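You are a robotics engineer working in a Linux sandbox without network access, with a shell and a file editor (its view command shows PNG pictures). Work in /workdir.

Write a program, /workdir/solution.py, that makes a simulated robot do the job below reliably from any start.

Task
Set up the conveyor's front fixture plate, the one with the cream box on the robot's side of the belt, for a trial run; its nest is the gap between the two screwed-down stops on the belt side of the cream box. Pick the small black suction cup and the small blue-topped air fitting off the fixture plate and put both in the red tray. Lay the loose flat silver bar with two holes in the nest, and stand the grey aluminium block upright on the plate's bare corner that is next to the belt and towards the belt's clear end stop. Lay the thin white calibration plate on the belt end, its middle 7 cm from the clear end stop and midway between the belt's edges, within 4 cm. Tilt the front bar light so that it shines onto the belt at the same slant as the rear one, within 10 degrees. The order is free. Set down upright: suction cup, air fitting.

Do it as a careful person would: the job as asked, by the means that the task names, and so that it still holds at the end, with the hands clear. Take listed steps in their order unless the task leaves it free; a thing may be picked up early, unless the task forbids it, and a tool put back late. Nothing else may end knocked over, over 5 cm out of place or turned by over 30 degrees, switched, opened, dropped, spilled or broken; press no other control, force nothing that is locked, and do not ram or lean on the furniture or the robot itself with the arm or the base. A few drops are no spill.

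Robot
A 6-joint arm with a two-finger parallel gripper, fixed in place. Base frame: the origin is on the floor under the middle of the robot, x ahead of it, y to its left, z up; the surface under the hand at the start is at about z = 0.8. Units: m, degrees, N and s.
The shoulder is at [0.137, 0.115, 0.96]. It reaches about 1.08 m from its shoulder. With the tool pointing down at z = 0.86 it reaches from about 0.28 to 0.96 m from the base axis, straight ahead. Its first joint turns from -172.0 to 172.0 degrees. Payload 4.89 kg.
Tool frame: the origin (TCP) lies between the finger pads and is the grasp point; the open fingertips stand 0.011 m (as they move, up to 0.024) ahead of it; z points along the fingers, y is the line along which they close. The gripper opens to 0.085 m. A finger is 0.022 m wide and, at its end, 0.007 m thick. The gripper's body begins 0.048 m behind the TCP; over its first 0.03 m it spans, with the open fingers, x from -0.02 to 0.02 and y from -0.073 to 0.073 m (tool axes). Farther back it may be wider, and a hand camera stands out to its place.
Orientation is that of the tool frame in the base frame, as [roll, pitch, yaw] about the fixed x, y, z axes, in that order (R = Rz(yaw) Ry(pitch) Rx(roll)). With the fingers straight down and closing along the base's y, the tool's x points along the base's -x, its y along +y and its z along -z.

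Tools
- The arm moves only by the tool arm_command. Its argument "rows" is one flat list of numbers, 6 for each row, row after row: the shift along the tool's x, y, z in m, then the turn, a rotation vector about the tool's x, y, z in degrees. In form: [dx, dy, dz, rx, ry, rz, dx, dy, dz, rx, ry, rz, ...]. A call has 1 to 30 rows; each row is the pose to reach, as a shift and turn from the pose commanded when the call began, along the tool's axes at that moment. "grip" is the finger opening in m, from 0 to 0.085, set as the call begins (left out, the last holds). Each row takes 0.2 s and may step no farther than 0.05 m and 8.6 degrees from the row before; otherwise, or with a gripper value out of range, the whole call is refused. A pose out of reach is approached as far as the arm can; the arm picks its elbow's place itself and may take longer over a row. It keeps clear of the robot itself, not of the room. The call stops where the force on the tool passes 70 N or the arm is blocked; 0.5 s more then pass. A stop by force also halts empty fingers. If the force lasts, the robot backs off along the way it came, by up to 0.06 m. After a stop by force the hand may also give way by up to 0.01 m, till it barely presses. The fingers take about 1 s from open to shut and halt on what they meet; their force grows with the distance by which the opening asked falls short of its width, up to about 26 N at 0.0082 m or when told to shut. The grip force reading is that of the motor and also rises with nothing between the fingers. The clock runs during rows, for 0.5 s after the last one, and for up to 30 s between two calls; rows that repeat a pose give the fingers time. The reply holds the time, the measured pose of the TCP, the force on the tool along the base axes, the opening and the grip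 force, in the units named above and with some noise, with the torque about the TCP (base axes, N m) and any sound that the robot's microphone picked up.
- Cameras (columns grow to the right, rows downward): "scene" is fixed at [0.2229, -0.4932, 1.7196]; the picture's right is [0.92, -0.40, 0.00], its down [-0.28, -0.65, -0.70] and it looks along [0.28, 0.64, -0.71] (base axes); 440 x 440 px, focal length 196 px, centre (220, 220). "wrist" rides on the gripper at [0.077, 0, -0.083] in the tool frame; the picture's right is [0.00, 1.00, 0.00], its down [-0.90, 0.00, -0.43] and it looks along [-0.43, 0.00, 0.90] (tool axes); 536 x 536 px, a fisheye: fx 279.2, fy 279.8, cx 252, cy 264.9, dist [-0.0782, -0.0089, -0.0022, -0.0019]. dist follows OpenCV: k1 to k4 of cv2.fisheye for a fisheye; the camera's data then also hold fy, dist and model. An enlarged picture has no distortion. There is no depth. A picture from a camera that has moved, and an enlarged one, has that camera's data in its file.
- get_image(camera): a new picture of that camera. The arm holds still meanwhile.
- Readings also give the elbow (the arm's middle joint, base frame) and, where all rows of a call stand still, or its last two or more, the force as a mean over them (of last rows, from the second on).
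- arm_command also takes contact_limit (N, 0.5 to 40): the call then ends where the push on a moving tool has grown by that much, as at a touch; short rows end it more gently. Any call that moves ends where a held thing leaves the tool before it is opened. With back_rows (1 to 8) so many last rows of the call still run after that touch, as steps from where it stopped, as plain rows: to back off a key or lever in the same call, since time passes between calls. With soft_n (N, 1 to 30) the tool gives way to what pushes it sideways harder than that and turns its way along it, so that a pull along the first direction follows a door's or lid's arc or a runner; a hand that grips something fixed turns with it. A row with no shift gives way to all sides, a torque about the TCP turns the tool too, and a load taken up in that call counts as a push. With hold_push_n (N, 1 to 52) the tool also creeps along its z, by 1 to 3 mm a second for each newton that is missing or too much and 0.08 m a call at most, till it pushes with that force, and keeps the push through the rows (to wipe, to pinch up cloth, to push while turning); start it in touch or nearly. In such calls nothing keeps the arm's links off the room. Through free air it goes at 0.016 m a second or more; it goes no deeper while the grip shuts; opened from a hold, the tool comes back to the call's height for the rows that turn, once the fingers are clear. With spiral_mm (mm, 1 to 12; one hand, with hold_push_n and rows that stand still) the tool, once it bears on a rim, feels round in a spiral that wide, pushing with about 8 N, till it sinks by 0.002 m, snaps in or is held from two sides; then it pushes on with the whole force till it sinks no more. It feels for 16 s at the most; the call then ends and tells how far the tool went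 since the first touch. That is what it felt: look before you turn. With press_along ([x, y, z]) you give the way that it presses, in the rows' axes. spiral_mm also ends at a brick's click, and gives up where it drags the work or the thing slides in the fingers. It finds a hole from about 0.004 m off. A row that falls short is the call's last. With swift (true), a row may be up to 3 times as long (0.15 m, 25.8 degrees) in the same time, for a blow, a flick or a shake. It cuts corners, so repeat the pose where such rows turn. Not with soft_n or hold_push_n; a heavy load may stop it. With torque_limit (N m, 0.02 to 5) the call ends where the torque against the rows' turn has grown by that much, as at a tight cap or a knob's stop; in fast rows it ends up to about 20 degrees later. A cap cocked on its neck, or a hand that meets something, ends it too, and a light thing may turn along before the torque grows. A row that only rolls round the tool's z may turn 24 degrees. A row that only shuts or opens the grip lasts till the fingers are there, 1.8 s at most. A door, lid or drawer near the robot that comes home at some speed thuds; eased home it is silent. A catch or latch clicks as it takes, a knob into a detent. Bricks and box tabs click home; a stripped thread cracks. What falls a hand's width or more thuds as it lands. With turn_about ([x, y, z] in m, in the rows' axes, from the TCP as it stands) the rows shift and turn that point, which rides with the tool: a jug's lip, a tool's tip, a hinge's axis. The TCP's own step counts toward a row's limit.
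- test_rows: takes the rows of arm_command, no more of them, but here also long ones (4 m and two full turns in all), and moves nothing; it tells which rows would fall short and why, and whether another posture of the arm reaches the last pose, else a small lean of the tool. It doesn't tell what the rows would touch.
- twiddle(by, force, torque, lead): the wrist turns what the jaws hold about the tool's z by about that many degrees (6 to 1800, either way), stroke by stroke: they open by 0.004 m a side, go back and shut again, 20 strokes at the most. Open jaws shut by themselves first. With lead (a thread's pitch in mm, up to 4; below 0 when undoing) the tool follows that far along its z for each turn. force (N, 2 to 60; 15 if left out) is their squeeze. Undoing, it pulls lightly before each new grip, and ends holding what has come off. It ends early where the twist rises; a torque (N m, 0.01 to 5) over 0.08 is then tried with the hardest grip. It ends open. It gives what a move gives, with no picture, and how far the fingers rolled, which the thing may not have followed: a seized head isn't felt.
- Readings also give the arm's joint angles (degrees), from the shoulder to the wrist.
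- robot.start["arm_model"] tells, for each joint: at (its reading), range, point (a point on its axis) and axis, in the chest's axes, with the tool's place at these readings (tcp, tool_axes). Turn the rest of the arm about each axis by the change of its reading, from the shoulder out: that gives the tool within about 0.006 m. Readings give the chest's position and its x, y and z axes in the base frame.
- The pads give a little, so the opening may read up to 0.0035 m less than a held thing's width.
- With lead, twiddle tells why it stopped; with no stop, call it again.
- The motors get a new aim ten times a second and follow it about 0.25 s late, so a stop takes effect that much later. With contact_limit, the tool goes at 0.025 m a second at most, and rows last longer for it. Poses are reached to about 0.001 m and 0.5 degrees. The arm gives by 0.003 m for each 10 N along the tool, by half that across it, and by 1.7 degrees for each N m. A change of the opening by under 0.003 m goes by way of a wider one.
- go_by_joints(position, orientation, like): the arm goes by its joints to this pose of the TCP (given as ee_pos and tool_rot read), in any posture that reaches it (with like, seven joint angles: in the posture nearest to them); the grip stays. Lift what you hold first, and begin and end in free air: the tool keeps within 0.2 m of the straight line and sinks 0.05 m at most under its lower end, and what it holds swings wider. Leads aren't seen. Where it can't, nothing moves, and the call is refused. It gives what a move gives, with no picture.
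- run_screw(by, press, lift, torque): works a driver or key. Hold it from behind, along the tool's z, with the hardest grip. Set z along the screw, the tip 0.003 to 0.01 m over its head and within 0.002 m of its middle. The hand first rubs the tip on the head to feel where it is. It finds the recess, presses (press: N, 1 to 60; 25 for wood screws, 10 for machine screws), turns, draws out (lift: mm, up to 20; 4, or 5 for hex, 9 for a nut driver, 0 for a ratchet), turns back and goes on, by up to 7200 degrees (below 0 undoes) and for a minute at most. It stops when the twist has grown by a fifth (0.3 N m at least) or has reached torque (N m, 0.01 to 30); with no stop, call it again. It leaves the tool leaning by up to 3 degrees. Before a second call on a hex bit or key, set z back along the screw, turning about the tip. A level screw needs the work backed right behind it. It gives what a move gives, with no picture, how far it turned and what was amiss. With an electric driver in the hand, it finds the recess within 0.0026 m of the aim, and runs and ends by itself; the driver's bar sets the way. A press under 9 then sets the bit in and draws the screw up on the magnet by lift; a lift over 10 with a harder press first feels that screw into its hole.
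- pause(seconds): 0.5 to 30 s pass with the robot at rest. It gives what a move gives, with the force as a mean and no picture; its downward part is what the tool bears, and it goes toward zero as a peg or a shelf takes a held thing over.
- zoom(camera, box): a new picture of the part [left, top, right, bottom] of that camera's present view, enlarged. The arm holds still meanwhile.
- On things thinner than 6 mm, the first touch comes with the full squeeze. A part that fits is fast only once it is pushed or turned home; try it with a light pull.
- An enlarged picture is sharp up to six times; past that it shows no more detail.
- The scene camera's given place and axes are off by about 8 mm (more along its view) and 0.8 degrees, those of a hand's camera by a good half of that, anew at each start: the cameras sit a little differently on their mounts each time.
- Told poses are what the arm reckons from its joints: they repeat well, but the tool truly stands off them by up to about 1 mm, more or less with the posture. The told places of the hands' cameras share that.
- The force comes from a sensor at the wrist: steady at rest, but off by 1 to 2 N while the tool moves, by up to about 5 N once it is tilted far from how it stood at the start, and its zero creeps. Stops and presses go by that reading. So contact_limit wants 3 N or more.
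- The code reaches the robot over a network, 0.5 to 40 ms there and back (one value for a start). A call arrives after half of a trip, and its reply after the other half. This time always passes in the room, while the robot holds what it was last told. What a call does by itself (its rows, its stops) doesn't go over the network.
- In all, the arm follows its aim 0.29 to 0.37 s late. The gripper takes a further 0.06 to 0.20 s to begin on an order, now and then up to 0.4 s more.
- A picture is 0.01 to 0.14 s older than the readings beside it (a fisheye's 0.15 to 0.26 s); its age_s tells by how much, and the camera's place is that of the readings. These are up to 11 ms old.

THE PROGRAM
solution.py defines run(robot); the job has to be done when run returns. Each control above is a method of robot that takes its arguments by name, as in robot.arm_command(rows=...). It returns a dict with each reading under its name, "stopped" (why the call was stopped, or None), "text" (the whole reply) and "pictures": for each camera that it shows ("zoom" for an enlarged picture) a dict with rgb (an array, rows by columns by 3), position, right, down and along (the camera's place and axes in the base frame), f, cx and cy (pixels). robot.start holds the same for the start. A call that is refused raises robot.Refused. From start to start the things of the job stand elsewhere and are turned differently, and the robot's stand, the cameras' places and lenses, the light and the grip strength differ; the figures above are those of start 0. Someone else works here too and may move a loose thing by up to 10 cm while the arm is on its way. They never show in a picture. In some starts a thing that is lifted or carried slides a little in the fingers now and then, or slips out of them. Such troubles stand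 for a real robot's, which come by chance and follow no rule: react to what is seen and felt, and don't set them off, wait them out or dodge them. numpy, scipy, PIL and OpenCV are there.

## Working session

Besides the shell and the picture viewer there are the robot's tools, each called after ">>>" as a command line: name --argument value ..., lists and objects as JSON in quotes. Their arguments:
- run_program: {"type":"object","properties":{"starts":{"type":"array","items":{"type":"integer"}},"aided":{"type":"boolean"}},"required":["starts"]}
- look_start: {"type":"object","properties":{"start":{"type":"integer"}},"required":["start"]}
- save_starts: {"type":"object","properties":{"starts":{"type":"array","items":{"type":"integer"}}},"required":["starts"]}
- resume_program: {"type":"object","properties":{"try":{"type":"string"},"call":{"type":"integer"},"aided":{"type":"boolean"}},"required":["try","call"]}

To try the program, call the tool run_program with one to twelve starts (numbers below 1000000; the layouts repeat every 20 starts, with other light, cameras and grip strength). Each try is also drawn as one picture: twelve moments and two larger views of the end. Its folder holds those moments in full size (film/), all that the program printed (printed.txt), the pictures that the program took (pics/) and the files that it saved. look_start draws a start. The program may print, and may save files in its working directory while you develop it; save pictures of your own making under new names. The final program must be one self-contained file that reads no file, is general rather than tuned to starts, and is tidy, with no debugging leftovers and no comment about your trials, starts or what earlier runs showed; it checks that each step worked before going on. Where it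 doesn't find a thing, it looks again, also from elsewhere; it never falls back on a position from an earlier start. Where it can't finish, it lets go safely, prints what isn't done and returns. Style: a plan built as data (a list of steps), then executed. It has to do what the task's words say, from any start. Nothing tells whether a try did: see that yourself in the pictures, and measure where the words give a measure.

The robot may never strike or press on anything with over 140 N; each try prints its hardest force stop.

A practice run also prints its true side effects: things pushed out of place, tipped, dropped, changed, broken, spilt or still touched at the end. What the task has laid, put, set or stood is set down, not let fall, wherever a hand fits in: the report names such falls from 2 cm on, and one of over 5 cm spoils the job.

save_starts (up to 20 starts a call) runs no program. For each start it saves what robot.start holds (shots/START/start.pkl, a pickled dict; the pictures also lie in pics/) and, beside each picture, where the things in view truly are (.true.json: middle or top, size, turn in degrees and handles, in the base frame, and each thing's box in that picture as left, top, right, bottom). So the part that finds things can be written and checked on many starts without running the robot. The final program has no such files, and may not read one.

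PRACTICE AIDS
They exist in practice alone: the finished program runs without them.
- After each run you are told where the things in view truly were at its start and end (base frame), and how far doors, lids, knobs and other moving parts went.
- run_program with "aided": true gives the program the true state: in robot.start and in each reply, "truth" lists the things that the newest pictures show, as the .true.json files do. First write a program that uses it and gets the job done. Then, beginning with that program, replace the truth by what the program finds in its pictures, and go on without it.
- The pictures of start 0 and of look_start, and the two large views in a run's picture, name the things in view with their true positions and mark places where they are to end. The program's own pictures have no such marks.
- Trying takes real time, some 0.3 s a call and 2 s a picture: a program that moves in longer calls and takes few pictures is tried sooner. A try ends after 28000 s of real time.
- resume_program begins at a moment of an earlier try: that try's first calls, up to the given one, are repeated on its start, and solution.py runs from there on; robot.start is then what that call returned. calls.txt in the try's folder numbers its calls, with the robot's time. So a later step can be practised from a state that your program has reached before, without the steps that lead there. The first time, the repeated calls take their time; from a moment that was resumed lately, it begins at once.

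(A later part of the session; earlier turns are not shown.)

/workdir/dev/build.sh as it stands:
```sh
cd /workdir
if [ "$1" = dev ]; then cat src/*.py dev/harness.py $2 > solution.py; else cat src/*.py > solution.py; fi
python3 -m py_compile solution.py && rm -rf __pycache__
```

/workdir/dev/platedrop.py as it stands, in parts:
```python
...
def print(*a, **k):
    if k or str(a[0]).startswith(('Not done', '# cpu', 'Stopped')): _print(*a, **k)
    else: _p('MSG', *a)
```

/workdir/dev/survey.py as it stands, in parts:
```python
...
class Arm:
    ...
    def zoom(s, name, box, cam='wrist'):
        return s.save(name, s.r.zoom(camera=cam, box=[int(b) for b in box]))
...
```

```bash
cd /workdir && cat src/20_arm.py src/65_handling.py
```

```text
# ---------------------------------------------------------------- the arm

FULL_OPENING = 0.085
MAX_ROWS, ROWS_TO_STOP = 30, 4
ELBOW, LEAST_ELBOW_BEND = 2, 14.0
LINK_RADIUS = 0.062
MOST_YAW = 172.0


def tip_reach(opening):
    """How far the fingertips stand ahead of the TCP; they swing forward as they shut."""
    return float(np.interp(opening, [0.0, 0.015, 0.03, 0.05, 0.07, 0.085],
                           [0.024, 0.0242, 0.0235, 0.021, 0.0165, 0.0112]))


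def tilt_and_yaw(axes):
    """Tool axes as a level rotation vector and a yaw, which blend without winding up the wrist."""
    normal = np.cross(-UP, axes[:, 2])
    tilt = unit(normal) * np.degrees(np.arctan2(np.linalg.norm(normal), -axes[2, 2]))
    return np.array([tilt[0], tilt[1], heading(-(turn(tilt, -1.0) @ axes)[:, 0])])


def way(start, end, step, swing=7.0, eased=True):
    """Poses from start to end, keeping their distance from the base, about step metres and swing degrees apart."""
    line = np.linspace(start.position, end.position, 41)
    radii = np.hypot(line[:, 0], line[:, 1])
    line[:, :2] *= np.maximum(min(radii[0], radii[-1], 0.45) / radii, 1.0)[:, None]
    run = np.r_[0.0, np.cumsum(np.linalg.norm(np.diff(line, axis=0), axis=1) + 1e-9)]
    first, last = tilt_and_yaw(start.axes), tilt_and_yaw(end.axes)
    sweep = np.hypot(*(last - first)[:2]) + abs(last[2] - first[2])
    speeds = np.ones(int(np.ceil(max(run[-1] / step, sweep / swing))))
    if eased:
        speeds = np.r_[0.5, speeds[1:], 0.5]
    poses = []
    for share in np.cumsum(speeds) / speeds.sum():
        tilt_x, tilt_y, yaw = first + share * (last - first)
        position = np.array([np.interp(share * run[-1], run, coordinate) for coordinate in line.T])
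        poses.append(Pose(position, turn([tilt_x, tilt_y, 0.0], 1.0) @ attitude(yaw)))
    return poses


@lru_cache(maxsize=64)
def finger_points(opening, spacing=0.004):
    """Points on the two fingers, in the tool frame."""
    finger = np.vstack([box_points((-0.011, 0.0, -0.007), (0.011, 0.0075, 0.0), spacing),
                        box_points((-0.011, 0.0, -0.038), (0.011, 0.014, -0.007), 1.5 * spacing)])
    finger += [0.0, opening / 2, tip_reach(opening)]
    return np.vstack([finger, finger * [1, -1, 1]])


@lru_cache(maxsize=64)
def hand_points(opening):
    """Points on the fingers' links, the gripper's body and the camera, in the tool frame."""
    link = np.vstack([box_points((-0.02, 0.0, -0.043), (0.02, 0.022, -0.038), 0.015),
                      box_points((-0.02, 0.0, -0.06), (0.02, 0.034, -0.043), 0.018)])
    link += [0.0, opening / 2, tip_reach(opening)]
    return np.vstack([link, link * [1, -1, 1],
                      box_points((-0.02, -0.073, -0.09), (0.02, 0.073, -0.04), 0.026),
                      box_points((-0.056, -0.04, -0.2), (0.04, 0.04, -0.078), 0.033),
                      box_points((0.06, -0.02, -0.115), (0.098, 0.02, -0.078), 0.021)])


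class Kinematics:
    """The arm's joint chain, to tell which poses it reaches."""

    def __init__(self, start):
        model = start["arm_model"]
        chest = Pose(np.array(start["chest position"]), np.array(start["chest axes"]).T)
        used = np.linalg.norm(model["axis"], axis=1) > 0.5
        self.home = np.array(model["at"])[used]
        self.limits = np.array(model["range"])[used] + [6.0, -6.0]
        self.limits[ELBOW, 0] = LEAST_ELBOW_BEND
        self.points = chest.outer(np.array(model["point"])[used])
        self.axes = unit(np.array(model["axis"])[used] @ chest.axes.T)
        self.tool = chest @ Pose(np.array(model["tcp"]), np.array(model["tool_axes"]).T)

    def forward(self, angles):
        turns = Rotation.from_rotvec(self.axes * (angles - self.home)[:, None], degrees=True)
        chain, points, axes = Pose(np.zeros(3)), [], []
        for rotation, point, axis in zip(turns.as_matrix(), self.points, self.axes):
            points.append(chain.outer(point))
            axes.append(chain.axes @ axis)
            chain = chain @ Pose(point - rotation @ point, rotation)
        return chain @ self.tool, np.array(points), np.array(axes)

    def links(self, pose):
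        """Points along the forearm and the wrist with the tool at this pose; None if it is out of reach."""
        angles, yaw = self.home.copy(), tilt_and_yaw(pose.axes)[2]
        if abs(yaw) > MOST_YAW:
            return None
        swing = heading(pose.position - self.points[0]) - heading(self.tool.position - self.points[0])
        angles[0] += swing
        angles[-1] += swing - yaw + tilt_and_yaw(self.tool.axes)[2]
        for _ in range(24):
            angles = np.clip(angles, *self.limits.T)
            tool, points, axes = self.forward(angles)
            twist = Rotation.from_matrix(pose.axes @ tool.axes.T).as_rotvec()
            error = np.r_[pose.position - tool.position, 0.3 * twist]
            if np.linalg.norm(error) < 0.0005:
                wrist = points[4] + axes[4] * ((points[5] - points[4]) @ axes[4])
                return np.vstack([np.linspace(points[2], points[3], 7), np.linspace(points[3], points[4], 3),
                                  np.linspace(points[4], wrist, 3)])
            jacobian = np.vstack([np.cross(axes, tool.position - points).T, 0.3 * axes.T])
            change = np.degrees(np.linalg.solve(jacobian.T @ jacobian + 1e-5 * np.eye(6), jacobian.T @ error))
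            angles = angles + change * min(1.0, 15.0 / np.abs(change).max())
        return None


class Arm:
    def __init__(self, robot):
        self.robot = robot
        self.links = Kinematics(robot.start).links
        self.note(robot.start)

    def reaches(self, pose):
        return self.links(pose) is not None

    def within_reach(self, pose, about=None, most=40.0):
        """The pose, leant outwards about a point as little as the arm needs to reach it; None if that fails."""
        about = pose.position if about is None else about
        leant = (pose.turned(turn(unit(np.cross(about, UP)), lean), about) for lean in np.linspace(0.0, most, 11)[1:])
        return next(filter(self.reaches, itertools.chain([pose], leant if np.hypot(*about[:2]) > 0.6 else [])), None)

    def note(self, reply):
        axes = Rotation.from_euler("xyz", reply["tool_rot"], degrees=True).as_matrix()
        self.pose = Pose(np.array(reply["ee_pos"], float), axes)
        self.opening = reply["opening"]
        return reply

    def follow(self, poses, **options):
        """Run through the poses; tells whether a touch ended the move."""
        for first in range(0, len(poses), MAX_ROWS):
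            rows = []
            for pose in poses[first:first + MAX_ROWS]:
                step = self.pose.inverse() @ pose
                rows += [*step.position, *Rotation.from_matrix(step.axes).as_rotvec(degrees=True)]
            reply = self.note(self.robot.arm_command(rows=[float(value) for value in rows], **options))
            stopped = reply["stopped"] or ""
            if "as much as was asked" in stopped:
                return True
            if "left the tool" in stopped:
                reached = np.argmin([np.linalg.norm(passed.position - self.pose.position) for passed in poses])
                raise Slip(poses[max(reached - ROWS_TO_STOP, 0)].position)
            if stopped:
                raise Setback(stopped)
            if np.linalg.norm(self.pose.inner(pose.position)) > 0.02 or angle_between(self.pose.axes, pose.axes) > 6:
                raise Setback("the arm fell short of a pose")
        return False

    def move(self, *targets, step=0.045):
        """Go through the targets and come to rest."""
        if not all(targets):
            raise Setback("a pose is out of reach")
        poses = []
        for start, end in zip((self.pose,) + targets, targets):
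            poses += way(start, end, step)
        self.follow(poses + poses[-1:] * 2)

    def feel(self, target, step=0.0015, force=3.0):
        """Creep towards the target; tells whether the tool touched something on the way."""
        return self.follow(way(self.pose, target, step, eased=False), contact_limit=force)

    def grip(self, opening):
        rows = 3 + int(np.ceil(abs(opening - self.opening) / 0.015))
        self.note(self.robot.arm_command(rows=[0.0] * 6 * rows, grip=float(opening)))


# ---------------------------------------------------------------- picking and placing

GRIP_ROOM = 0.004
TIP_GAP = 0.0007  # between the fingertips and the surface, on a low thing
LIFT = 0.02
SQUEEZE = 0.011  # asked to shut by so much more than a thing's width, the fingers grip with their whole force


@dataclass
class Grasp:
    tool: Pose
    opening: float
    width: float
    in_hand: Pose  # the thing's pose in the tool frame


class Hand:
    """Takes things from wherever and however they lie to where they belong."""

    def __init__(self, space, eyes):
        self.space, self.eyes, self.arm = space, eyes, space.arm
        self.grasp, self.failed = None, []

    def room(self, fingers, body, level, boxes):
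        """The room round the fingers, which may come close to the level, and round the rest of the hand."""
        fingers = np.concatenate([fingers[..., :2], np.maximum(fingers[..., 2:], level + GRIP_ROOM)], axis=-1)
        return np.minimum(clearance(fingers, boxes, GRIP_ROOM).min(axis=-1),
                          clearance(body, boxes, 2 * GRIP_ROOM).min(axis=-1) - GRIP_ROOM)

    def seat(self, thing, pose, hold, lean, boxes):
        """Cost and grasp of the best seat of the pads round the point held; the cost is infinite if there is none."""
        axes, level = attitude(wrap(hold.heading - 90.0), lean), thing.foot(pose)[2]
        depth, shift = np.meshgrid([0.008, 0.0055, 0.003], np.arange(-0.009, 0.0091, 0.003))
        tips = hold.point + depth.reshape(-1, 1) * axes[:, 2] + shift.reshape(-1, 1) * axes[:, 0]
        sunk = np.maximum(level + TIP_GAP + 0.011 * abs(axes[2, 0]) - tips[:, 2], 0.0)
        tips += np.outer(sunk / axes[2, 2], axes[:, 2])
        shift, _, depth = ((tips - hold.point) @ axes).T
        firm = np.minimum(depth, 0.011 - np.abs(shift)) > min(0.0025, 0.35 * (hold.point[2] - level))
        if not firm.any():
            return np.inf, None
        places = (tips - tip_reach(hold.width) * axes[:, 2])[firm, None]
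        options = []
        for gap in (0.016, 0.01):
            opening = min(hold.width + gap, FULL_OPENING)
            shut, opened = (places + finger_points(width) @ axes.T for width in (hold.width, opening))
            room = self.room(np.hstack([shut, opened]), places + hand_points(opening) @ axes.T, level, boxes)
            if hold.width < min(thing.size):
                room = np.minimum(room, clearance(shut, thing.untouchable(pose), GRIP_ROOM).min(axis=1) + 0.001)
            costs = 300 * (0.008 - depth + np.abs(shift))[firm] + 200 * (0.016 - gap) + 1500 * (GRIP_ROOM - room)
            options += [(cost, place[0], opening) for cost, place in zip(costs[room > 0], places[room > 0])]
        if not options:
            return np.inf, None
        cost, place, opening = min(options, key=first_of)
        return cost, Grasp(Pose(place, axes), opening, hold.width, Pose(place, axes).inverse() @ pose)

    def grasps(self, thing, pose):
        """The grasps that have room with their costs, the best first; those that have failed before cost more."""
        boxes, holds, options = self.space.obstacles(thing), thing.holds(pose), []
        for hold, lean in itertools.product(holds, range(-60, 61, 5 if len(holds) <= 6 else 20)):
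            cost, grasp = self.seat(thing, pose, hold, lean, boxes)
            if grasp:
                failures = sum(level_distance(tool.position, grasp.tool.position) < 0.015
                               and angle_between(tool.axes, grasp.tool.axes) < 12.0 for tool in self.failed)
                most_lean = max(abs(lean), tilt_of(righting(pose.axes, thing.settles) @ -grasp.tool.axes[:, 2]))
                options.append((cost + hold.cost + most_lean / 8 + awkwardness(grasp.tool) + 4 * failures, grasp))
        return sorted(options, key=first_of)

    def release(self, thing, grasp, goals):
        """Of these poses for the thing the handiest that has room, with the tool's pose; None if none has."""
        boxes, opening = self.space.obstacles(thing), min(grasp.width + 0.012, FULL_OPENING)
        fingers = np.vstack([finger_points(opening), finger_points(grasp.width), grasp.in_hand.outer(thing.points)])
        options = []
        for rank, goal in enumerate(goals):
            tool, level = goal @ grasp.in_hand.inverse(), thing.foot(goal)[2]
            body = tool.outer(hand_points(opening))
            if min(tool.outer(fingers)[:, 2].min() + 0.0002, body[:, 2].min() - GRIP_ROOM) > level:
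                room = self.room(tool.outer(fingers), body, level, boxes)
                cost = awkwardness(tool) + winding(grasp.tool, tool) + rank / len(goals) - 1500 * room
                options += [(cost, goal, tool)] * int(room > 0)
        for _, goal, tool in sorted(options, key=first_of):
            tool = self.arm.within_reach(tool, goal.position, 10.0)
            if tool and self.approachable(tool, 2 * LIFT, boxes):
                return goal, tool
        return None

    def approachable(self, tool, height, boxes):
        """Whether the arm has room to bring the hand straight down to this pose from that much higher."""
        above = self.space.arm_fits(tool, boxes) and self.above(tool, height)
        return bool(above) and self.space.arm_fits(above, boxes) \
            and clearance(above.outer(hand_points(0.04)), boxes, 0.1).min() > GRIP_ROOM

    def above(self, tool, height):
        return self.arm.within_reach(tool.shifted(height * UP), tool.outer(0.02 * UP) + height * UP, 25.0)

    def stopovers(self, thing, axes):
        """Poses for the thing on free spots of the table, tilted like these axes."""
        spots = self.space.open_spots(thing, (-0.31, -0.27, -0.36), (0.05, -0.03, 0.13, -0.11, 0.21, -0.19, -0.27))
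        return [thing.resting(spot, turn(UP, yaw) @ axes) for spot in spots[:3] for yaw in range(0, 360, 30)]

    def choose(self, thing, pose, goals):
        """A grasp and where to go with it: to the goals, else to a stopover on the table; None if none has room."""
        def straight_there(grasp):
            return goals if is_upright(pose) and grasp.tool.axes[2, 2] < -0.9 else []

        def stood_up(grasp):
            axes = (grasp.tool @ grasp.in_hand).axes
            return self.stopovers(thing, righting(axes, thing.settles) @ axes)

        def laid_crosswise(_):
            return [stopover for stopover in self.stopovers(thing, pose.axes) if abs(stopover.axes[0, 2]) < 0.3]

        boxes, grasps = self.space.obstacles(thing), self.grasps(thing, pose)
        for purpose in (straight_there, stood_up, laid_crosswise):
            options = []
            for cost, grasp in grasps:
                if any(cost > option[0] for option in options):
                    break
                targets = self.approachable(grasp.tool, self.look_height(thing, grasp), boxes) and purpose(grasp)
                release = targets and self.release(thing, grasp, targets)
                if release:
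                    options.append((cost + winding(grasp.tool, release[1]), grasp, targets))
            if options:
                return min(options, key=first_of)[1:]
        return None

    def draw_out(self, thing, pose):
        """Slide a thing that lies too close to the conveyor's side out over the table, under the fingertips."""
        station, boxes = self.space.station, self.space.obstacles(thing)
        top = at_height(thing.middle(pose), pose.outer(thing.points)[:, 2].max())
        tools = [Pose(top, attitude(station.yaw, lean)) @ Pose(-tip_reach(0.0) * UP) for lean in (15.0, 25.0, 35.0)]
        tool = next((tool for tool in tools if self.approachable(tool, 2 * LIFT, boxes)), None)
        if not (tool and self.space.over_table(pose) and station.inner(top)[0] > -0.21):
            raise DeadEnd(f"there is no room to take the {thing.name}")
        self.arm.grip(0.004)
        self.space.travel(self.above(tool, 2 * LIFT))
        self.arm.feel(tool.shifted(-0.003 * UP), 0.002)
        pressing, shift = self.arm.pose.shifted(-0.001 * UP), -0.06 * station.axes[:, 0]
        self.arm.follow([pressing, *way(pressing, pressing.shifted(shift), 0.004)], contact_limit=12.0)
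        self.space.places[thing] = pose.shifted(shift)
        self.lift()

    def look_height(self, thing, grasp):
        """How far over a grasp the hand has the thing in full view."""
        top = (grasp.tool @ grasp.in_hand).outer(thing.points)[:, 2].max()
        return top + 0.045 - grasp.tool.outer(finger_points(grasp.opening))[:, 2].min()

    def pick(self, thing, grasp, look_again):
        height = self.look_height(thing, grasp)
        self.failed.append(grasp.tool)
        self.arm.grip(grasp.opening)
        self.space.travel(self.above(grasp.tool, height))
        if look_again and self.eyes.moved(thing):
            raise Setback(f"the {thing.name} no longer shows where it was")
        self.arm.move(self.above(grasp.tool, height - 0.03), step=0.02)
        self.take(thing, grasp)
        self.failed.pop()

    def take(self, thing, grasp):
        """Feel down to the grasp, shut the fingers and lift the thing."""
        tool, level = grasp.tool, thing.foot(grasp.tool @ grasp.in_hand)[2]
        shut_gap, open_gap = (tool.outer(finger_points(width))[:, 2].min() - level
                              for width in (grasp.width, grasp.opening))
        if shut_gap < 0.003:
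            self.arm.feel(tool.shifted(-(open_gap + 0.008) * UP), 0.002)
            rise = self.arm.pose.position[2] + open_gap - tool.position[2]
            if rise > 0.0055:
                raise Setback(f"a finger met something on the way to the {thing.name}")
            tool = tool.shifted((rise - 1.5 * TIP_GAP) * UP)
            self.arm.follow([tool])
        elif self.arm.feel(tool, 0.004):
            raise Setback(f"a finger met something on the way to the {thing.name}")
        self.arm.grip(max(grasp.width - SQUEEZE, 0.0))
        if not -0.004 < self.arm.opening - grasp.width < 0.003:
            self.arm.grip(grasp.opening)
            raise Setback(f"the fingers missed the {thing.name}")
        self.grasp, self.space.held, self.space.in_hand = grasp, thing, grasp.in_hand
        del self.space.places[thing]
        self.arm.move(self.above(tool, LIFT + thing.sag), step=0.01)
        self.check_hold(grasp)

    def can_perch(self, thing, perch):
        """Whether the perch lies flat on the table, and the thing is not on it yet."""
        places = self.space.places
        if perch in places and thing.box(places[thing]).distance(places[perch].outer(perch.points)).min() > 0.003:
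            with suppress(DeadEnd):
                return is_upright(self.eyes.find(perch)) and self.space.over_table(places[perch])
        return False

    def deepen(self, grasp, perch):
        """Rest the held thing on a low perch and take it anew with the fingertips at the table, well below its edge."""
        thing, axes = self.space.held, (grasp.tool @ grasp.in_hand).axes
        top = self.space.places[perch].outer(perch.size[2] * UP)
        rests = [Pose(top, turn(UP, yaw) @ axes) for yaw in sorted(range(-90, 91, 15), key=abs)]
        if self.release(thing, grasp, rests):
            rest, tool = self.hover(grasp, rests)
            self.set_down(rest, tool)
            self.take(thing, replace(grasp, tool=tool.shifted(-perch.size[2] * UP), opening=self.arm.opening))

    def check_hold(self, grasp):
        if self.arm.opening < grasp.width - SQUEEZE / 2:
            raise Slip(self.arm.pose.position)

    def hover(self, grasp, goals, height=LIFT):
        """Carry the held thing over one of these poses; tells which, and the tool's pose there."""
        release = self.release(self.space.held, grasp, goals)
        if release is None:
            raise Setback(f"there is no room to set the {self.space.held.name} down")
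        self.space.travel(self.above(release[1], height + self.space.held.sag))
        self.check_hold(grasp)
        return release

    def set_down(self, goal, tool):
        thing = self.space.held
        touched = self.arm.feel(tool.shifted(0.01 * UP), 0.005) or self.arm.feel(tool.shifted(-0.008 * UP), 0.002)
        if not touched or self.arm.pose.position[2] > tool.position[2] + 0.015 + thing.sag:
            raise Setback(f"the {thing.name} found no surface at the right height")
        self.let_go()
        self.space.places[thing] = thing.settled(goal)

    def let_go(self):
        self.arm.grip(min(self.arm.opening + 0.012, FULL_OPENING))
        self.space.held = None

    def lift(self):
        for height in (0.05, 0.03):
            if self.approachable(self.arm.pose, height, self.space.obstacles()):
                self.arm.move(self.above(self.arm.pose, height), step=0.015)
                return

    def bring(self, thing, place, perch=None):
        """Take the thing to its place, by way of the table if it has to be stood up or held otherwise."""
        for _ in range(4):
            place.locate(self.eyes)
            pose = self.eyes.find(thing)
            perch_ready = perch and self.space.over_table(pose) and self.can_perch(thing, perch)
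            goals = place.goals(self.space, thing)
            choice = self.choose(thing, pose, goals)
            if choice is None:
                self.draw_out(thing, pose)
                continue
            grasp, targets = choice
            tried_here = any(level_distance(tool.position, grasp.tool.position) < 0.008 for tool in self.failed)
            self.pick(thing, grasp, look_again=not tried_here)
            if targets is goals and perch_ready:
                self.deepen(grasp, perch)
            release = self.hover(grasp, targets, place.height if targets is goals else LIFT)
            if targets is goals and place.moved(self.eyes):
                place.locate(self.eyes)
                release = self.hover(grasp, place.goals(self.space, thing), place.height)
            self.set_down(*release)
            self.lift()
            if targets is goals:
                return
        raise Setback(f"no grasp takes the {thing.name} to its place")

    def recover(self, setback):
        """Set down what is still held, on the table if possible, and lift the hand clear."""
        thing = self.space.held
        if thing and isinstance(setback, Slip):
            self.eyes.last_seen[thing] = setback.where
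        elif thing:
            with suppress(Slip):
                self.put_aside(thing)
            self.eyes.last_seen[thing] = self.arm.pose.position
        self.space.held = None
        self.lift()

    def put_aside(self, thing):
        grasp = replace(self.grasp, tool=self.arm.pose)
        self.check_hold(grasp)
        try:
            self.lift()
            self.set_down(*self.hover(grasp, self.stopovers(thing, (grasp.tool @ grasp.in_hand).axes)))
        except Setback as setback:
            if self.space.held and not isinstance(setback, Slip):
                foot = thing.foot(self.arm.pose @ grasp.in_hand)
                self.arm.feel(self.arm.pose.shifted((self.space.level_under(foot) - foot[2] - 0.01) * UP), 0.004)
                self.let_go()


def awkwardness(tool):
    """How far the wrist is turned from its middle, in quarter turns."""
    return abs(tilt_and_yaw(tool.axes)[2] - heading(tool.position) + 10.0) / 90


def winding(start, end):
    """How much longer a carry takes for the hand's turn between these poses, in seconds."""
    return max(abs(tilt_and_yaw(end.axes)[2] - tilt_and_yaw(start.axes)[2]) - 45.0, 0.0) / 35.0
```

View /workdir/v/cp.png

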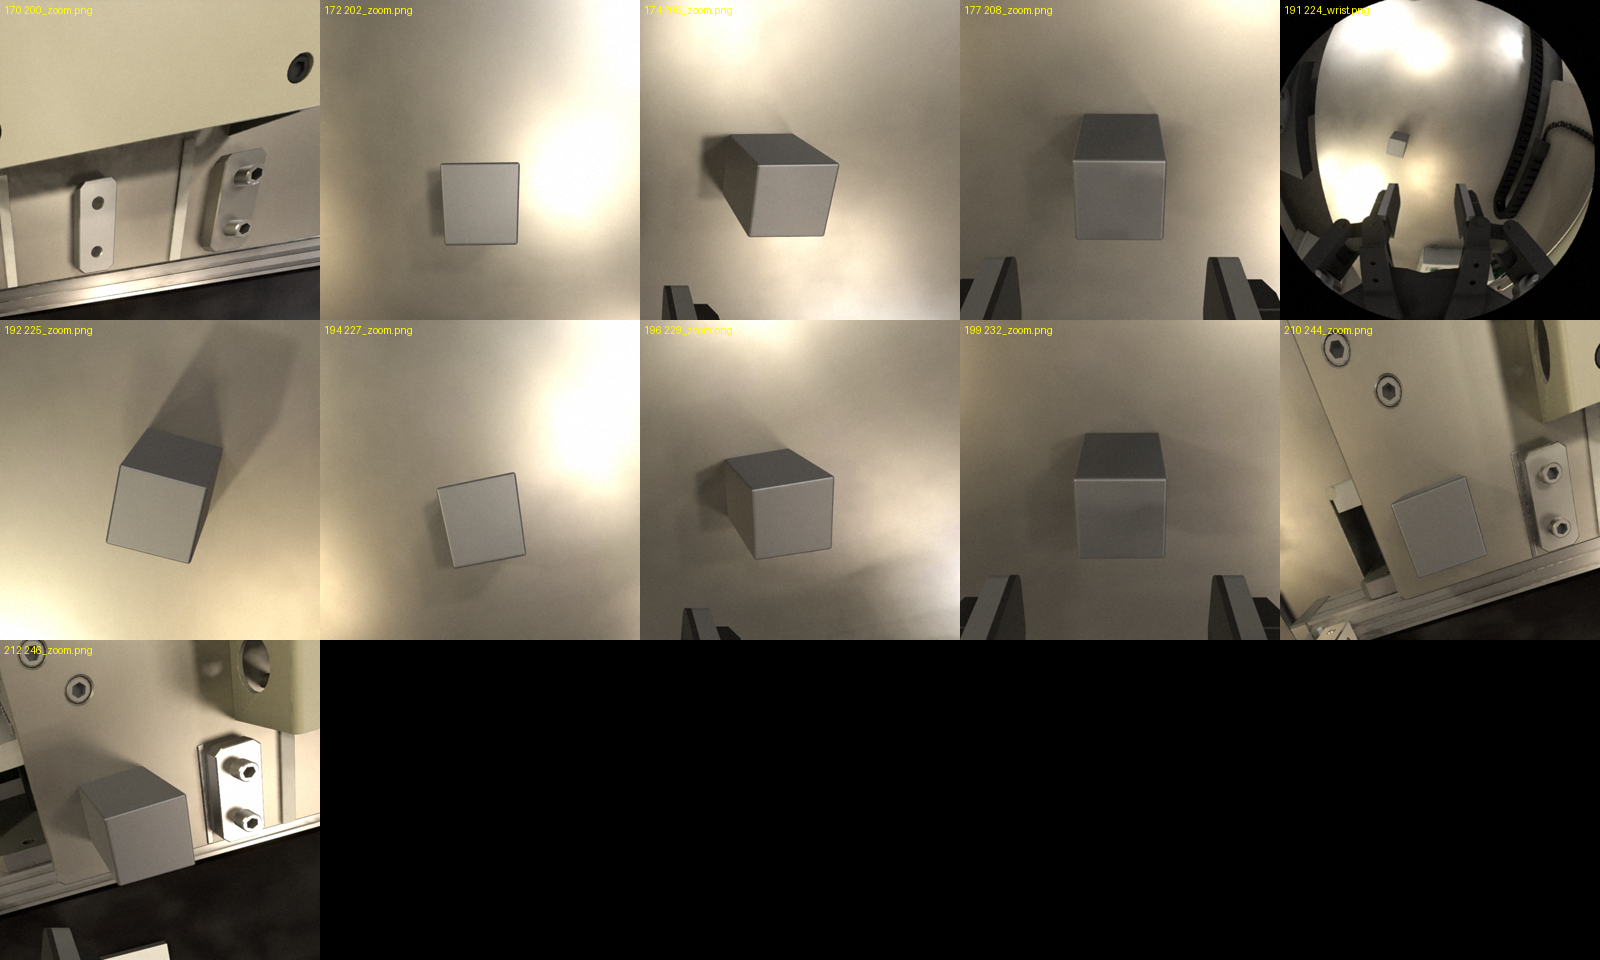

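```bash
cd /workdir
cat > solution.py <<'E'
def run(robot):
    s = robot.start
    print(s["text"])
    r = robot.get_image(camera="wrist")
    print([t for t in r["truth"] if "block" in str(t)][:3])
    r = robot.get_image(camera="scene")
    print([t for t in r["truth"] if "block" in str(t)][:3])
    r = robot.zoom(camera="scene", box=[170,200,290,320])
    print(robot.pause(seconds=0.5)["text"])
E
cat src/40_station.py
```

```text
# ---------------------------------------------------------------- the station
# Its frame: the origin in the nest's middle on the fixture plate, x towards the belt,
# y along the belt towards the lights.

LID_TOP, BELT_TOP, TABLE_TOP = 0.0405, -0.033, -0.25
LID_SCREWS = np.array([[-0.1187, -0.0547, LID_TOP], [-0.1227, 0.0546, LID_TOP],
                       [-0.0388, -0.0547, LID_TOP], [-0.0388, 0.0546, LID_TOP]])
NEST = np.array([0.003, 0.0, 0.0])
BARE_CORNER = np.array([-0.005, -0.123, 0.0])
BELT_MIDDLE, BELT_WIDTH, END_STOP = 0.144, 0.17, -0.226
FRONT_PIVOT, REAR_PIVOT = np.array([0.066, 0.398, 0.0625]), np.array([0.244, 0.398, 0.0625])
LIGHT_WIDTH, LIGHT_DEPTH = 0.034, 0.022
LIGHT_GROOVES = np.linspace(-0.706, 0.706, 5)

FIXED_PARTS = [
    ((-0.535, -1.2, -1.05), (0.8, 1.2, TABLE_TOP)),  # the table
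    ((-0.147, -0.158, -0.032), (0.029, 0.141, 0.0)),  # the fixture plate and its gussets
    ((-0.14, -0.158, -0.06), (0.0, -0.13, -0.02)),
    ((-0.14, 0.113, -0.06), (0.0, 0.141, -0.02)),
    ((-0.141, -0.068, 0.0), (-0.027, 0.068, LID_TOP)),  # the cream box
    ((0.055, -0.226, TABLE_TOP), (0.233, 1.0, BELT_TOP)),  # the belt
    ((-0.019, -0.081, -0.01), (0.027, -0.061, 0.008)),  # the stops
    ((-0.019, 0.061, -0.01), (0.027, 0.081, 0.008)),
    ((-0.027, -0.05, -0.01), (0.029, -0.044, 0.002)),  # the strips in the nest
    ((-0.027, 0.044, -0.01), (0.029, 0.05, 0.002)),
    ((-0.013, -0.076, 0.0), (0.021, -0.066, 0.016)),  # the stops' screw heads
    ((-0.013, 0.066, 0.0), (0.021, 0.076, 0.016)),
    ((0.025, -0.245, TABLE_TOP), (0.058, 1.0, -0.024)),  # the belt's rails
    ((0.228, -0.245, TABLE_TOP), (0.262, 1.0, -0.024)),
    ((0.03, -0.233, TABLE_TOP), (0.26, -0.225, 0.024)),  # the clear end stop and its posts
    ((0.034, -0.226, TABLE_TOP), (0.06, -0.202, 0.036)),
    ((0.228, -0.226, TABLE_TOP), (0.256, -0.202, 0.036)),
    ((-0.08, -0.16, TABLE_TOP), (0.03, 0.145, -0.02)),  # the fixture's carriage, its slide and its drag chain
    ((-0.05, -0.2, TABLE_TOP), (0.03, 1.0, -0.05)),
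    ((-0.097, -0.185, TABLE_TOP), (0.03, 1.0, -0.165)),
    ((0.26, -0.16, TABLE_TOP), (0.44, 0.145, LID_TOP)),  # the rear fixture
    ((0.044, 0.28, BELT_TOP), (0.266, 0.516, 0.09)),  # the bar lights
    ((0.125, 0.37, 0.37), (0.5, 0.43, 0.7)),  # the camera over them
    ((-0.25, -1.2, TABLE_TOP), (0.0, -0.38, -0.08)),  # the control desk and the rack of boards behind it
    ((0.0, -1.2, TABLE_TOP), (0.8, -0.42, -0.08)),
]


def find_lid_screws(picture, centre, half, pixel):
    """The four black screws of the cream box, where their rays meet the level of the centre."""
    view = TopView(picture, centre, half, pixel)
    grey = cv2.GaussianBlur(view.rgb.mean(axis=2), (0, 0), 1.0)
    ground = cv2.morphologyEx(grey, cv2.MORPH_CLOSE, view.disc(0.014))
    spots = []
    for middle, area, outline in view.patches(grey < 0.68 * ground):
        radius = np.sqrt(area / np.pi)
        if 0.0018 < radius < 0.005 and np.linalg.norm(outline - middle[:2], axis=1).max() < 1.4 * radius:
            spots.append(complex(*middle[:2]))
    spots = np.array(spots)
    pattern = LID_SCREWS[:, 0] + 1j * LID_SCREWS[:, 1]
    matches = []
    for first, last in itertools.permutations(spots, 2):
        factor = (last - first) / (pattern[-1] - pattern[0])
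        if 0.75 < abs(factor) < 1.3 and factor.real > 0:
            misses = np.abs(first + factor * (pattern - pattern[0])[:, None] - spots)
            if misses.min(axis=1).max() < 0.0025:
                matches.append(spots[misses.argmin(axis=1)])
    for match in sorted(matches, key=lambda screws: abs(screws.mean())):
        screws = np.c_[match.real, match.imag, np.full(4, centre[2])]
        shares = np.linspace(0.15, 0.85, 8)[:, None, None]
        lid = picture.colours(screws + shares * (screws.mean(axis=0) - screws)).mean(axis=-1)
        if lid.min() > max(60.0, 0.75 * lid.max()):
            return screws
    return None


def fit_station(sightings):
    """The station's frame and the error of the camera's mount, from (picture, lid screws) pairs."""
    pixels = [picture.project(screws) for picture, screws in sightings]
    screws = sightings[-1][1]
    yaw = heading(screws[2] - screws[0])

    def misses(values):
        points = Pose(values[:3], turn(UP, values[3])).outer(LID_SCREWS)
        offsets = values[10:].reshape(-1, 3)
        terms = [values[4:7] / 0.005, values[7:10] / 0.5, offsets.ravel() / 0.0003]
        for (picture, _), seen, offset in zip(sightings, pixels, offsets):
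            picture.correct(values[4:10])
            terms.append((picture.project(points + offset) - seen).ravel() / 0.3)
        return np.concatenate(terms)

    guess = np.r_[screws[0] - turn(UP, yaw) @ LID_SCREWS[0], yaw, np.zeros(6 + 3 * len(sightings))]
    fit = least_squares(misses, guess, x_scale="jac", loss="soft_l1", f_scale=2.0)
    return Pose(fit.x[:3], turn(UP, fit.x[3])), fit.x[4:10]


def fit_belt_end(picture, station):
    """The point where the middle line of the dark belt meets the end stop."""
    offsets = np.arange(0.0, 0.14, 0.0005)
    inside = np.array([BELT_MIDDLE, END_STOP + 0.07, BELT_TOP])

    def edge(way, along):
        points = inside + offsets[:, None, None] * way + np.linspace(-0.04, 0.04, 41)[:, None] * along
        profile = np.median(picture.colours(station.outer(points)).mean(axis=-1), axis=1)
        return offsets[np.argmax(profile > 1.5 * np.median(profile[:80]) + 25.0)]

    near, far, stop = edge(-X, Y), edge(X, Y), edge(-Y, X)
    if abs(near + far - BELT_WIDTH) > 0.015 or stop < 0.04:
        return None
    return station.outer(inside + [(far - near) / 2, -stop, 0.0])


def light_marks(picture, curtain):
    """How much each level line of a curtain of points looks like an edge, a groove, and where a glow begins."""
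    grey = ndimage.uniform_filter1d(picture.colours(curtain).mean(axis=-1), 5, axis=1)
    shade = np.log(grey + 10.0)
    smooth = ndimage.grey_closing(shade, (17, 1))
    grooves = np.median(smooth - shade, axis=1)
    edges = np.median(np.abs(ndimage.gaussian_filter1d(smooth, 3.0, axis=0, order=1)), axis=1)
    glow = np.median(grey, axis=1) > 0.9 * max(grey.max(), 200.0)
    rise = ndimage.gaussian_filter1d(glow.astype(float), 4.0, order=1) * 4.0 * np.sqrt(2 * np.pi)
    return (edges / (ndimage.maximum_filter1d(edges, 21) + 0.01),
            grooves / (ndimage.maximum_filter1d(grooves, 15) + 0.15), rise)


def fit_light(pictures, station, pivot):
    """A bar light's slant towards the belt and its pivot, from its edges, grooved back and glowing face."""
    shifts = np.arange(-0.007, 0.0071, 0.00035)
    slant, shift_x, shift_z = np.meshgrid(np.arange(0.0, 80.0), shifts, shifts, indexing="ij")
    rotor = np.exp(1j * np.radians(np.sign(BELT_MIDDLE - pivot[0]) * slant))
    heights = np.arange(-0.06, 0.06, 0.0002)
    curtain = station.outer(pivot + heights[:, None, None] * UP + np.linspace(-0.06, 0.06, 121)[:, None] * Y)

    def point(across, back):
        return shift_x + 1j * shift_z + rotor * complex(across * LIGHT_WIDTH, back * LIGHT_DEPTH) / 2

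    corners = [point(-1, -1), point(1, -1), point(1, 1), point(-1, 1)]
    score = np.zeros(slant.shape)
    for picture in pictures:
        eye = complex(*(station.inner(picture.camera.position) - pivot)[::2])
        edges, grooves, rise = light_marks(picture, curtain)

        def mark(marks, where):
            return np.interp(eye.imag - eye.real * (where - eye).imag / (where - eye).real, heights, marks)

        facing = [((eye - a) / (b - a)).imag < 0 for a, b in zip(corners, corners[1:] + corners[:1])]
        score += sum(mark(edges, corners[i]) * (facing[i] | facing[i - 1]) for i in range(4)) / 3
        score += sum(mark(grooves, point(across, 1)) for across in LIGHT_GROOVES) / 5 * facing[2]
        score += (mark(rise, corners[1]) - mark(rise, corners[0])) / 2 * facing[0]
    best = np.unravel_index(np.argmax(score - 3000.0 * (shift_x ** 2 + shift_z ** 2)), score.shape)
    if score[best] < 0.75 * len(pictures):
        return None
    return float(slant[best]), station.outer(pivot + [shift_x[best], 0.0, shift_z[best]])
```

>>> resume_program --try "runs/033_start161" --call 182 --aided true

```text
start 161: the program ran to its end; ended at 303 s after 4 calls; force stops 1, the hardest at 70 N; side effects: none; picture: runs/034_start161/film.png
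truly, at the start (base frame, m): reject tray top [0.47, 0.368, 0.802], turned -155.0 degrees; push-in air fitting middle [0.809, -0.12, 1.06], turned -93.0 degrees; aluminium sample block middle [0.381, 0.053, 0.823], turned 178.0 degrees; front fixture plate corner top [0.78, -0.112, 1.05], turned -90.0 degrees; front bar light middle [0.856, 0.407, 1.113], turned to 5.0 degrees (shut 0.0, open 75.0); spare stop block middle [0.5, -0.026, 0.804], turned -90.0 degrees; front fixture nest top [0.79, 0.008, 1.052], turned -90.0 degrees; dotted calibration plate middle [0.365, -0.121, 0.802], turned -89.0 degrees; belt end top [0.936, -0.155, 1.017], turned -90.0 degrees
truly, at the end (base frame, m): reject tray top [0.47, 0.368, 0.802], turned -155.0 degrees; aluminium sample block middle [0.466, -0.05, 0.823], turned 174.0 degrees; front fixture plate corner top [0.78, -0.112, 1.05], turned -90.0 degrees; front bar light middle [0.856, 0.407, 1.113], turned to 5.0 degrees (shut 0.0, open 75.0); spare stop block middle [0.795, 0.008, 1.054], turned -90.0 degrees; front fixture nest top [0.79, 0.008, 1.052], turned -90.0 degrees; dotted calibration plate middle [0.934, -0.145, 1.019], turned -90.0 degrees; belt end top [0.936, -0.155, 1.017], turned -90.0 degrees; front drag chain bend middle [0.712, 0.033, 0.826], slid to 0.0 (shut 0.0, open 0.468); front fixture plate middle [0.74, -0.001, 1.0], slid to 0.0 (shut 0.0, open 0.932); reject tray middle [0.47, 0.368, 0.814], turned -155.0 degrees; main switch middle [0.685, -0.425, 0.879], turned to 90.0 degrees (shut 0.0, open 90.0)
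truly, parts that move: front bar light turns from 0 (shut) to 75 (open) degrees: 5 at the start, 5 to 5 on the way, 5 at the end; front fixture plate slides from 0 (shut) to 932 (open) mm: 0 at the start, 0 to 0 on the way, 0 at the end; front drag chain bend slides from 0 (shut) to 468 (open) mm: 0 at the start, 0 to 0 on the way, 0 at the end; rear board pusher slides from 0 (shut) to 92 (open) mm: 0 at the start, 0 to 0 on the way, 0 at the end; rear fixture plate slides from 0 (shut) to 932 (open) mm: 0 at the start, 0 to 0 on the way, 0 at the end; rear drag chain bend slides from 0 (shut) to 468 (open) mm: 0 at the start, 0 to 0 on the way, 0 at the end; rear bar light turns from 0 (shut) to 75 (open) degrees: 42 at the start, 42 to 42 on the way, 42 at the end; main switch turns from 0 (shut) to 90 (open) degrees: 90 at the start, 90 to 90 on the way, 90 at the end
time: 301.6
ee_pos: [0.4691, -0.055, 0.8691]
tool_rot: [179.2, -0.3, 179.3]
force: [0.5, 0.4, 0.2]
torque: [-0.08, 0.08, -0.01]
opening: 0.0308
gripper_force: 0.1
joint angles: [-26.9, 1.5, 0.0, 132.6, 133.4, 89.5, -26.2]
elbow: [0.0729, 0.0009, 1.385]
joints allow a turn about the tool's z of: [200.0, -140.0]
chest position: [0.0001, -0.0001, 0.9599]
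chest axes: [[1.0, 0.0, 0.0], [0.0, 1.0, 0.0001], [0.0, -0.0001, 1.0]]
stops so far: 1, the hardest at 70 N
stopped in row 6: the force on the tool passed its limit at 70 N (the readings are from after the stop); the commanded pose is now the measured one
[{'name': 'aluminium sample block', 'centre': [0.466, -0.05, 0.823], 'size': [0.03, 0.03, 0.046], 'yaw': 174.0, 'tilt': 0, 'foot_top_z': [0.8, 0.846]}, {'name': 'spare stop block', 'centre': [0.795, 0.008, 1.054], 'size': [0.019, 0.046, 0.008], 'yaw': -90.0, 'tilt': 0, 'foot_top_z': [1.05, 1.058]}]
[{'name': 'aluminium sample block', 'centre': [0.466, -0.05, 0.823], 'size': [0.03, 0.03, 0.046], 'yaw': 174.0, 'tilt': 0, 'foot_top_z': [0.8, 0.846]}]
time: 302.6
ee_pos: [0.4691, -0.0546, 0.869]
tool_rot: [179.3, -0.3, 179.3]
force: [0.1, 1.0, -0.1]
mean force: [0.26, 0.75, 0.28]
torque: [-0.15, 0.03, -0.01]
opening: 0.0308
gripper_force: 0.0
joint angles: [-26.9, 1.4, 0.0, 132.7, 133.6, 89.5, -26.1]
elbow: [0.0729, 0.0009, 1.385]
chest position: [0.0001, -0.0, 0.9599]
chest axes: [[1.0, 0.0, 0.0], [0.0, 1.0, 0.0], [0.0, 0.0, 1.0]]
stops so far: 1, the hardest at 70 N
```

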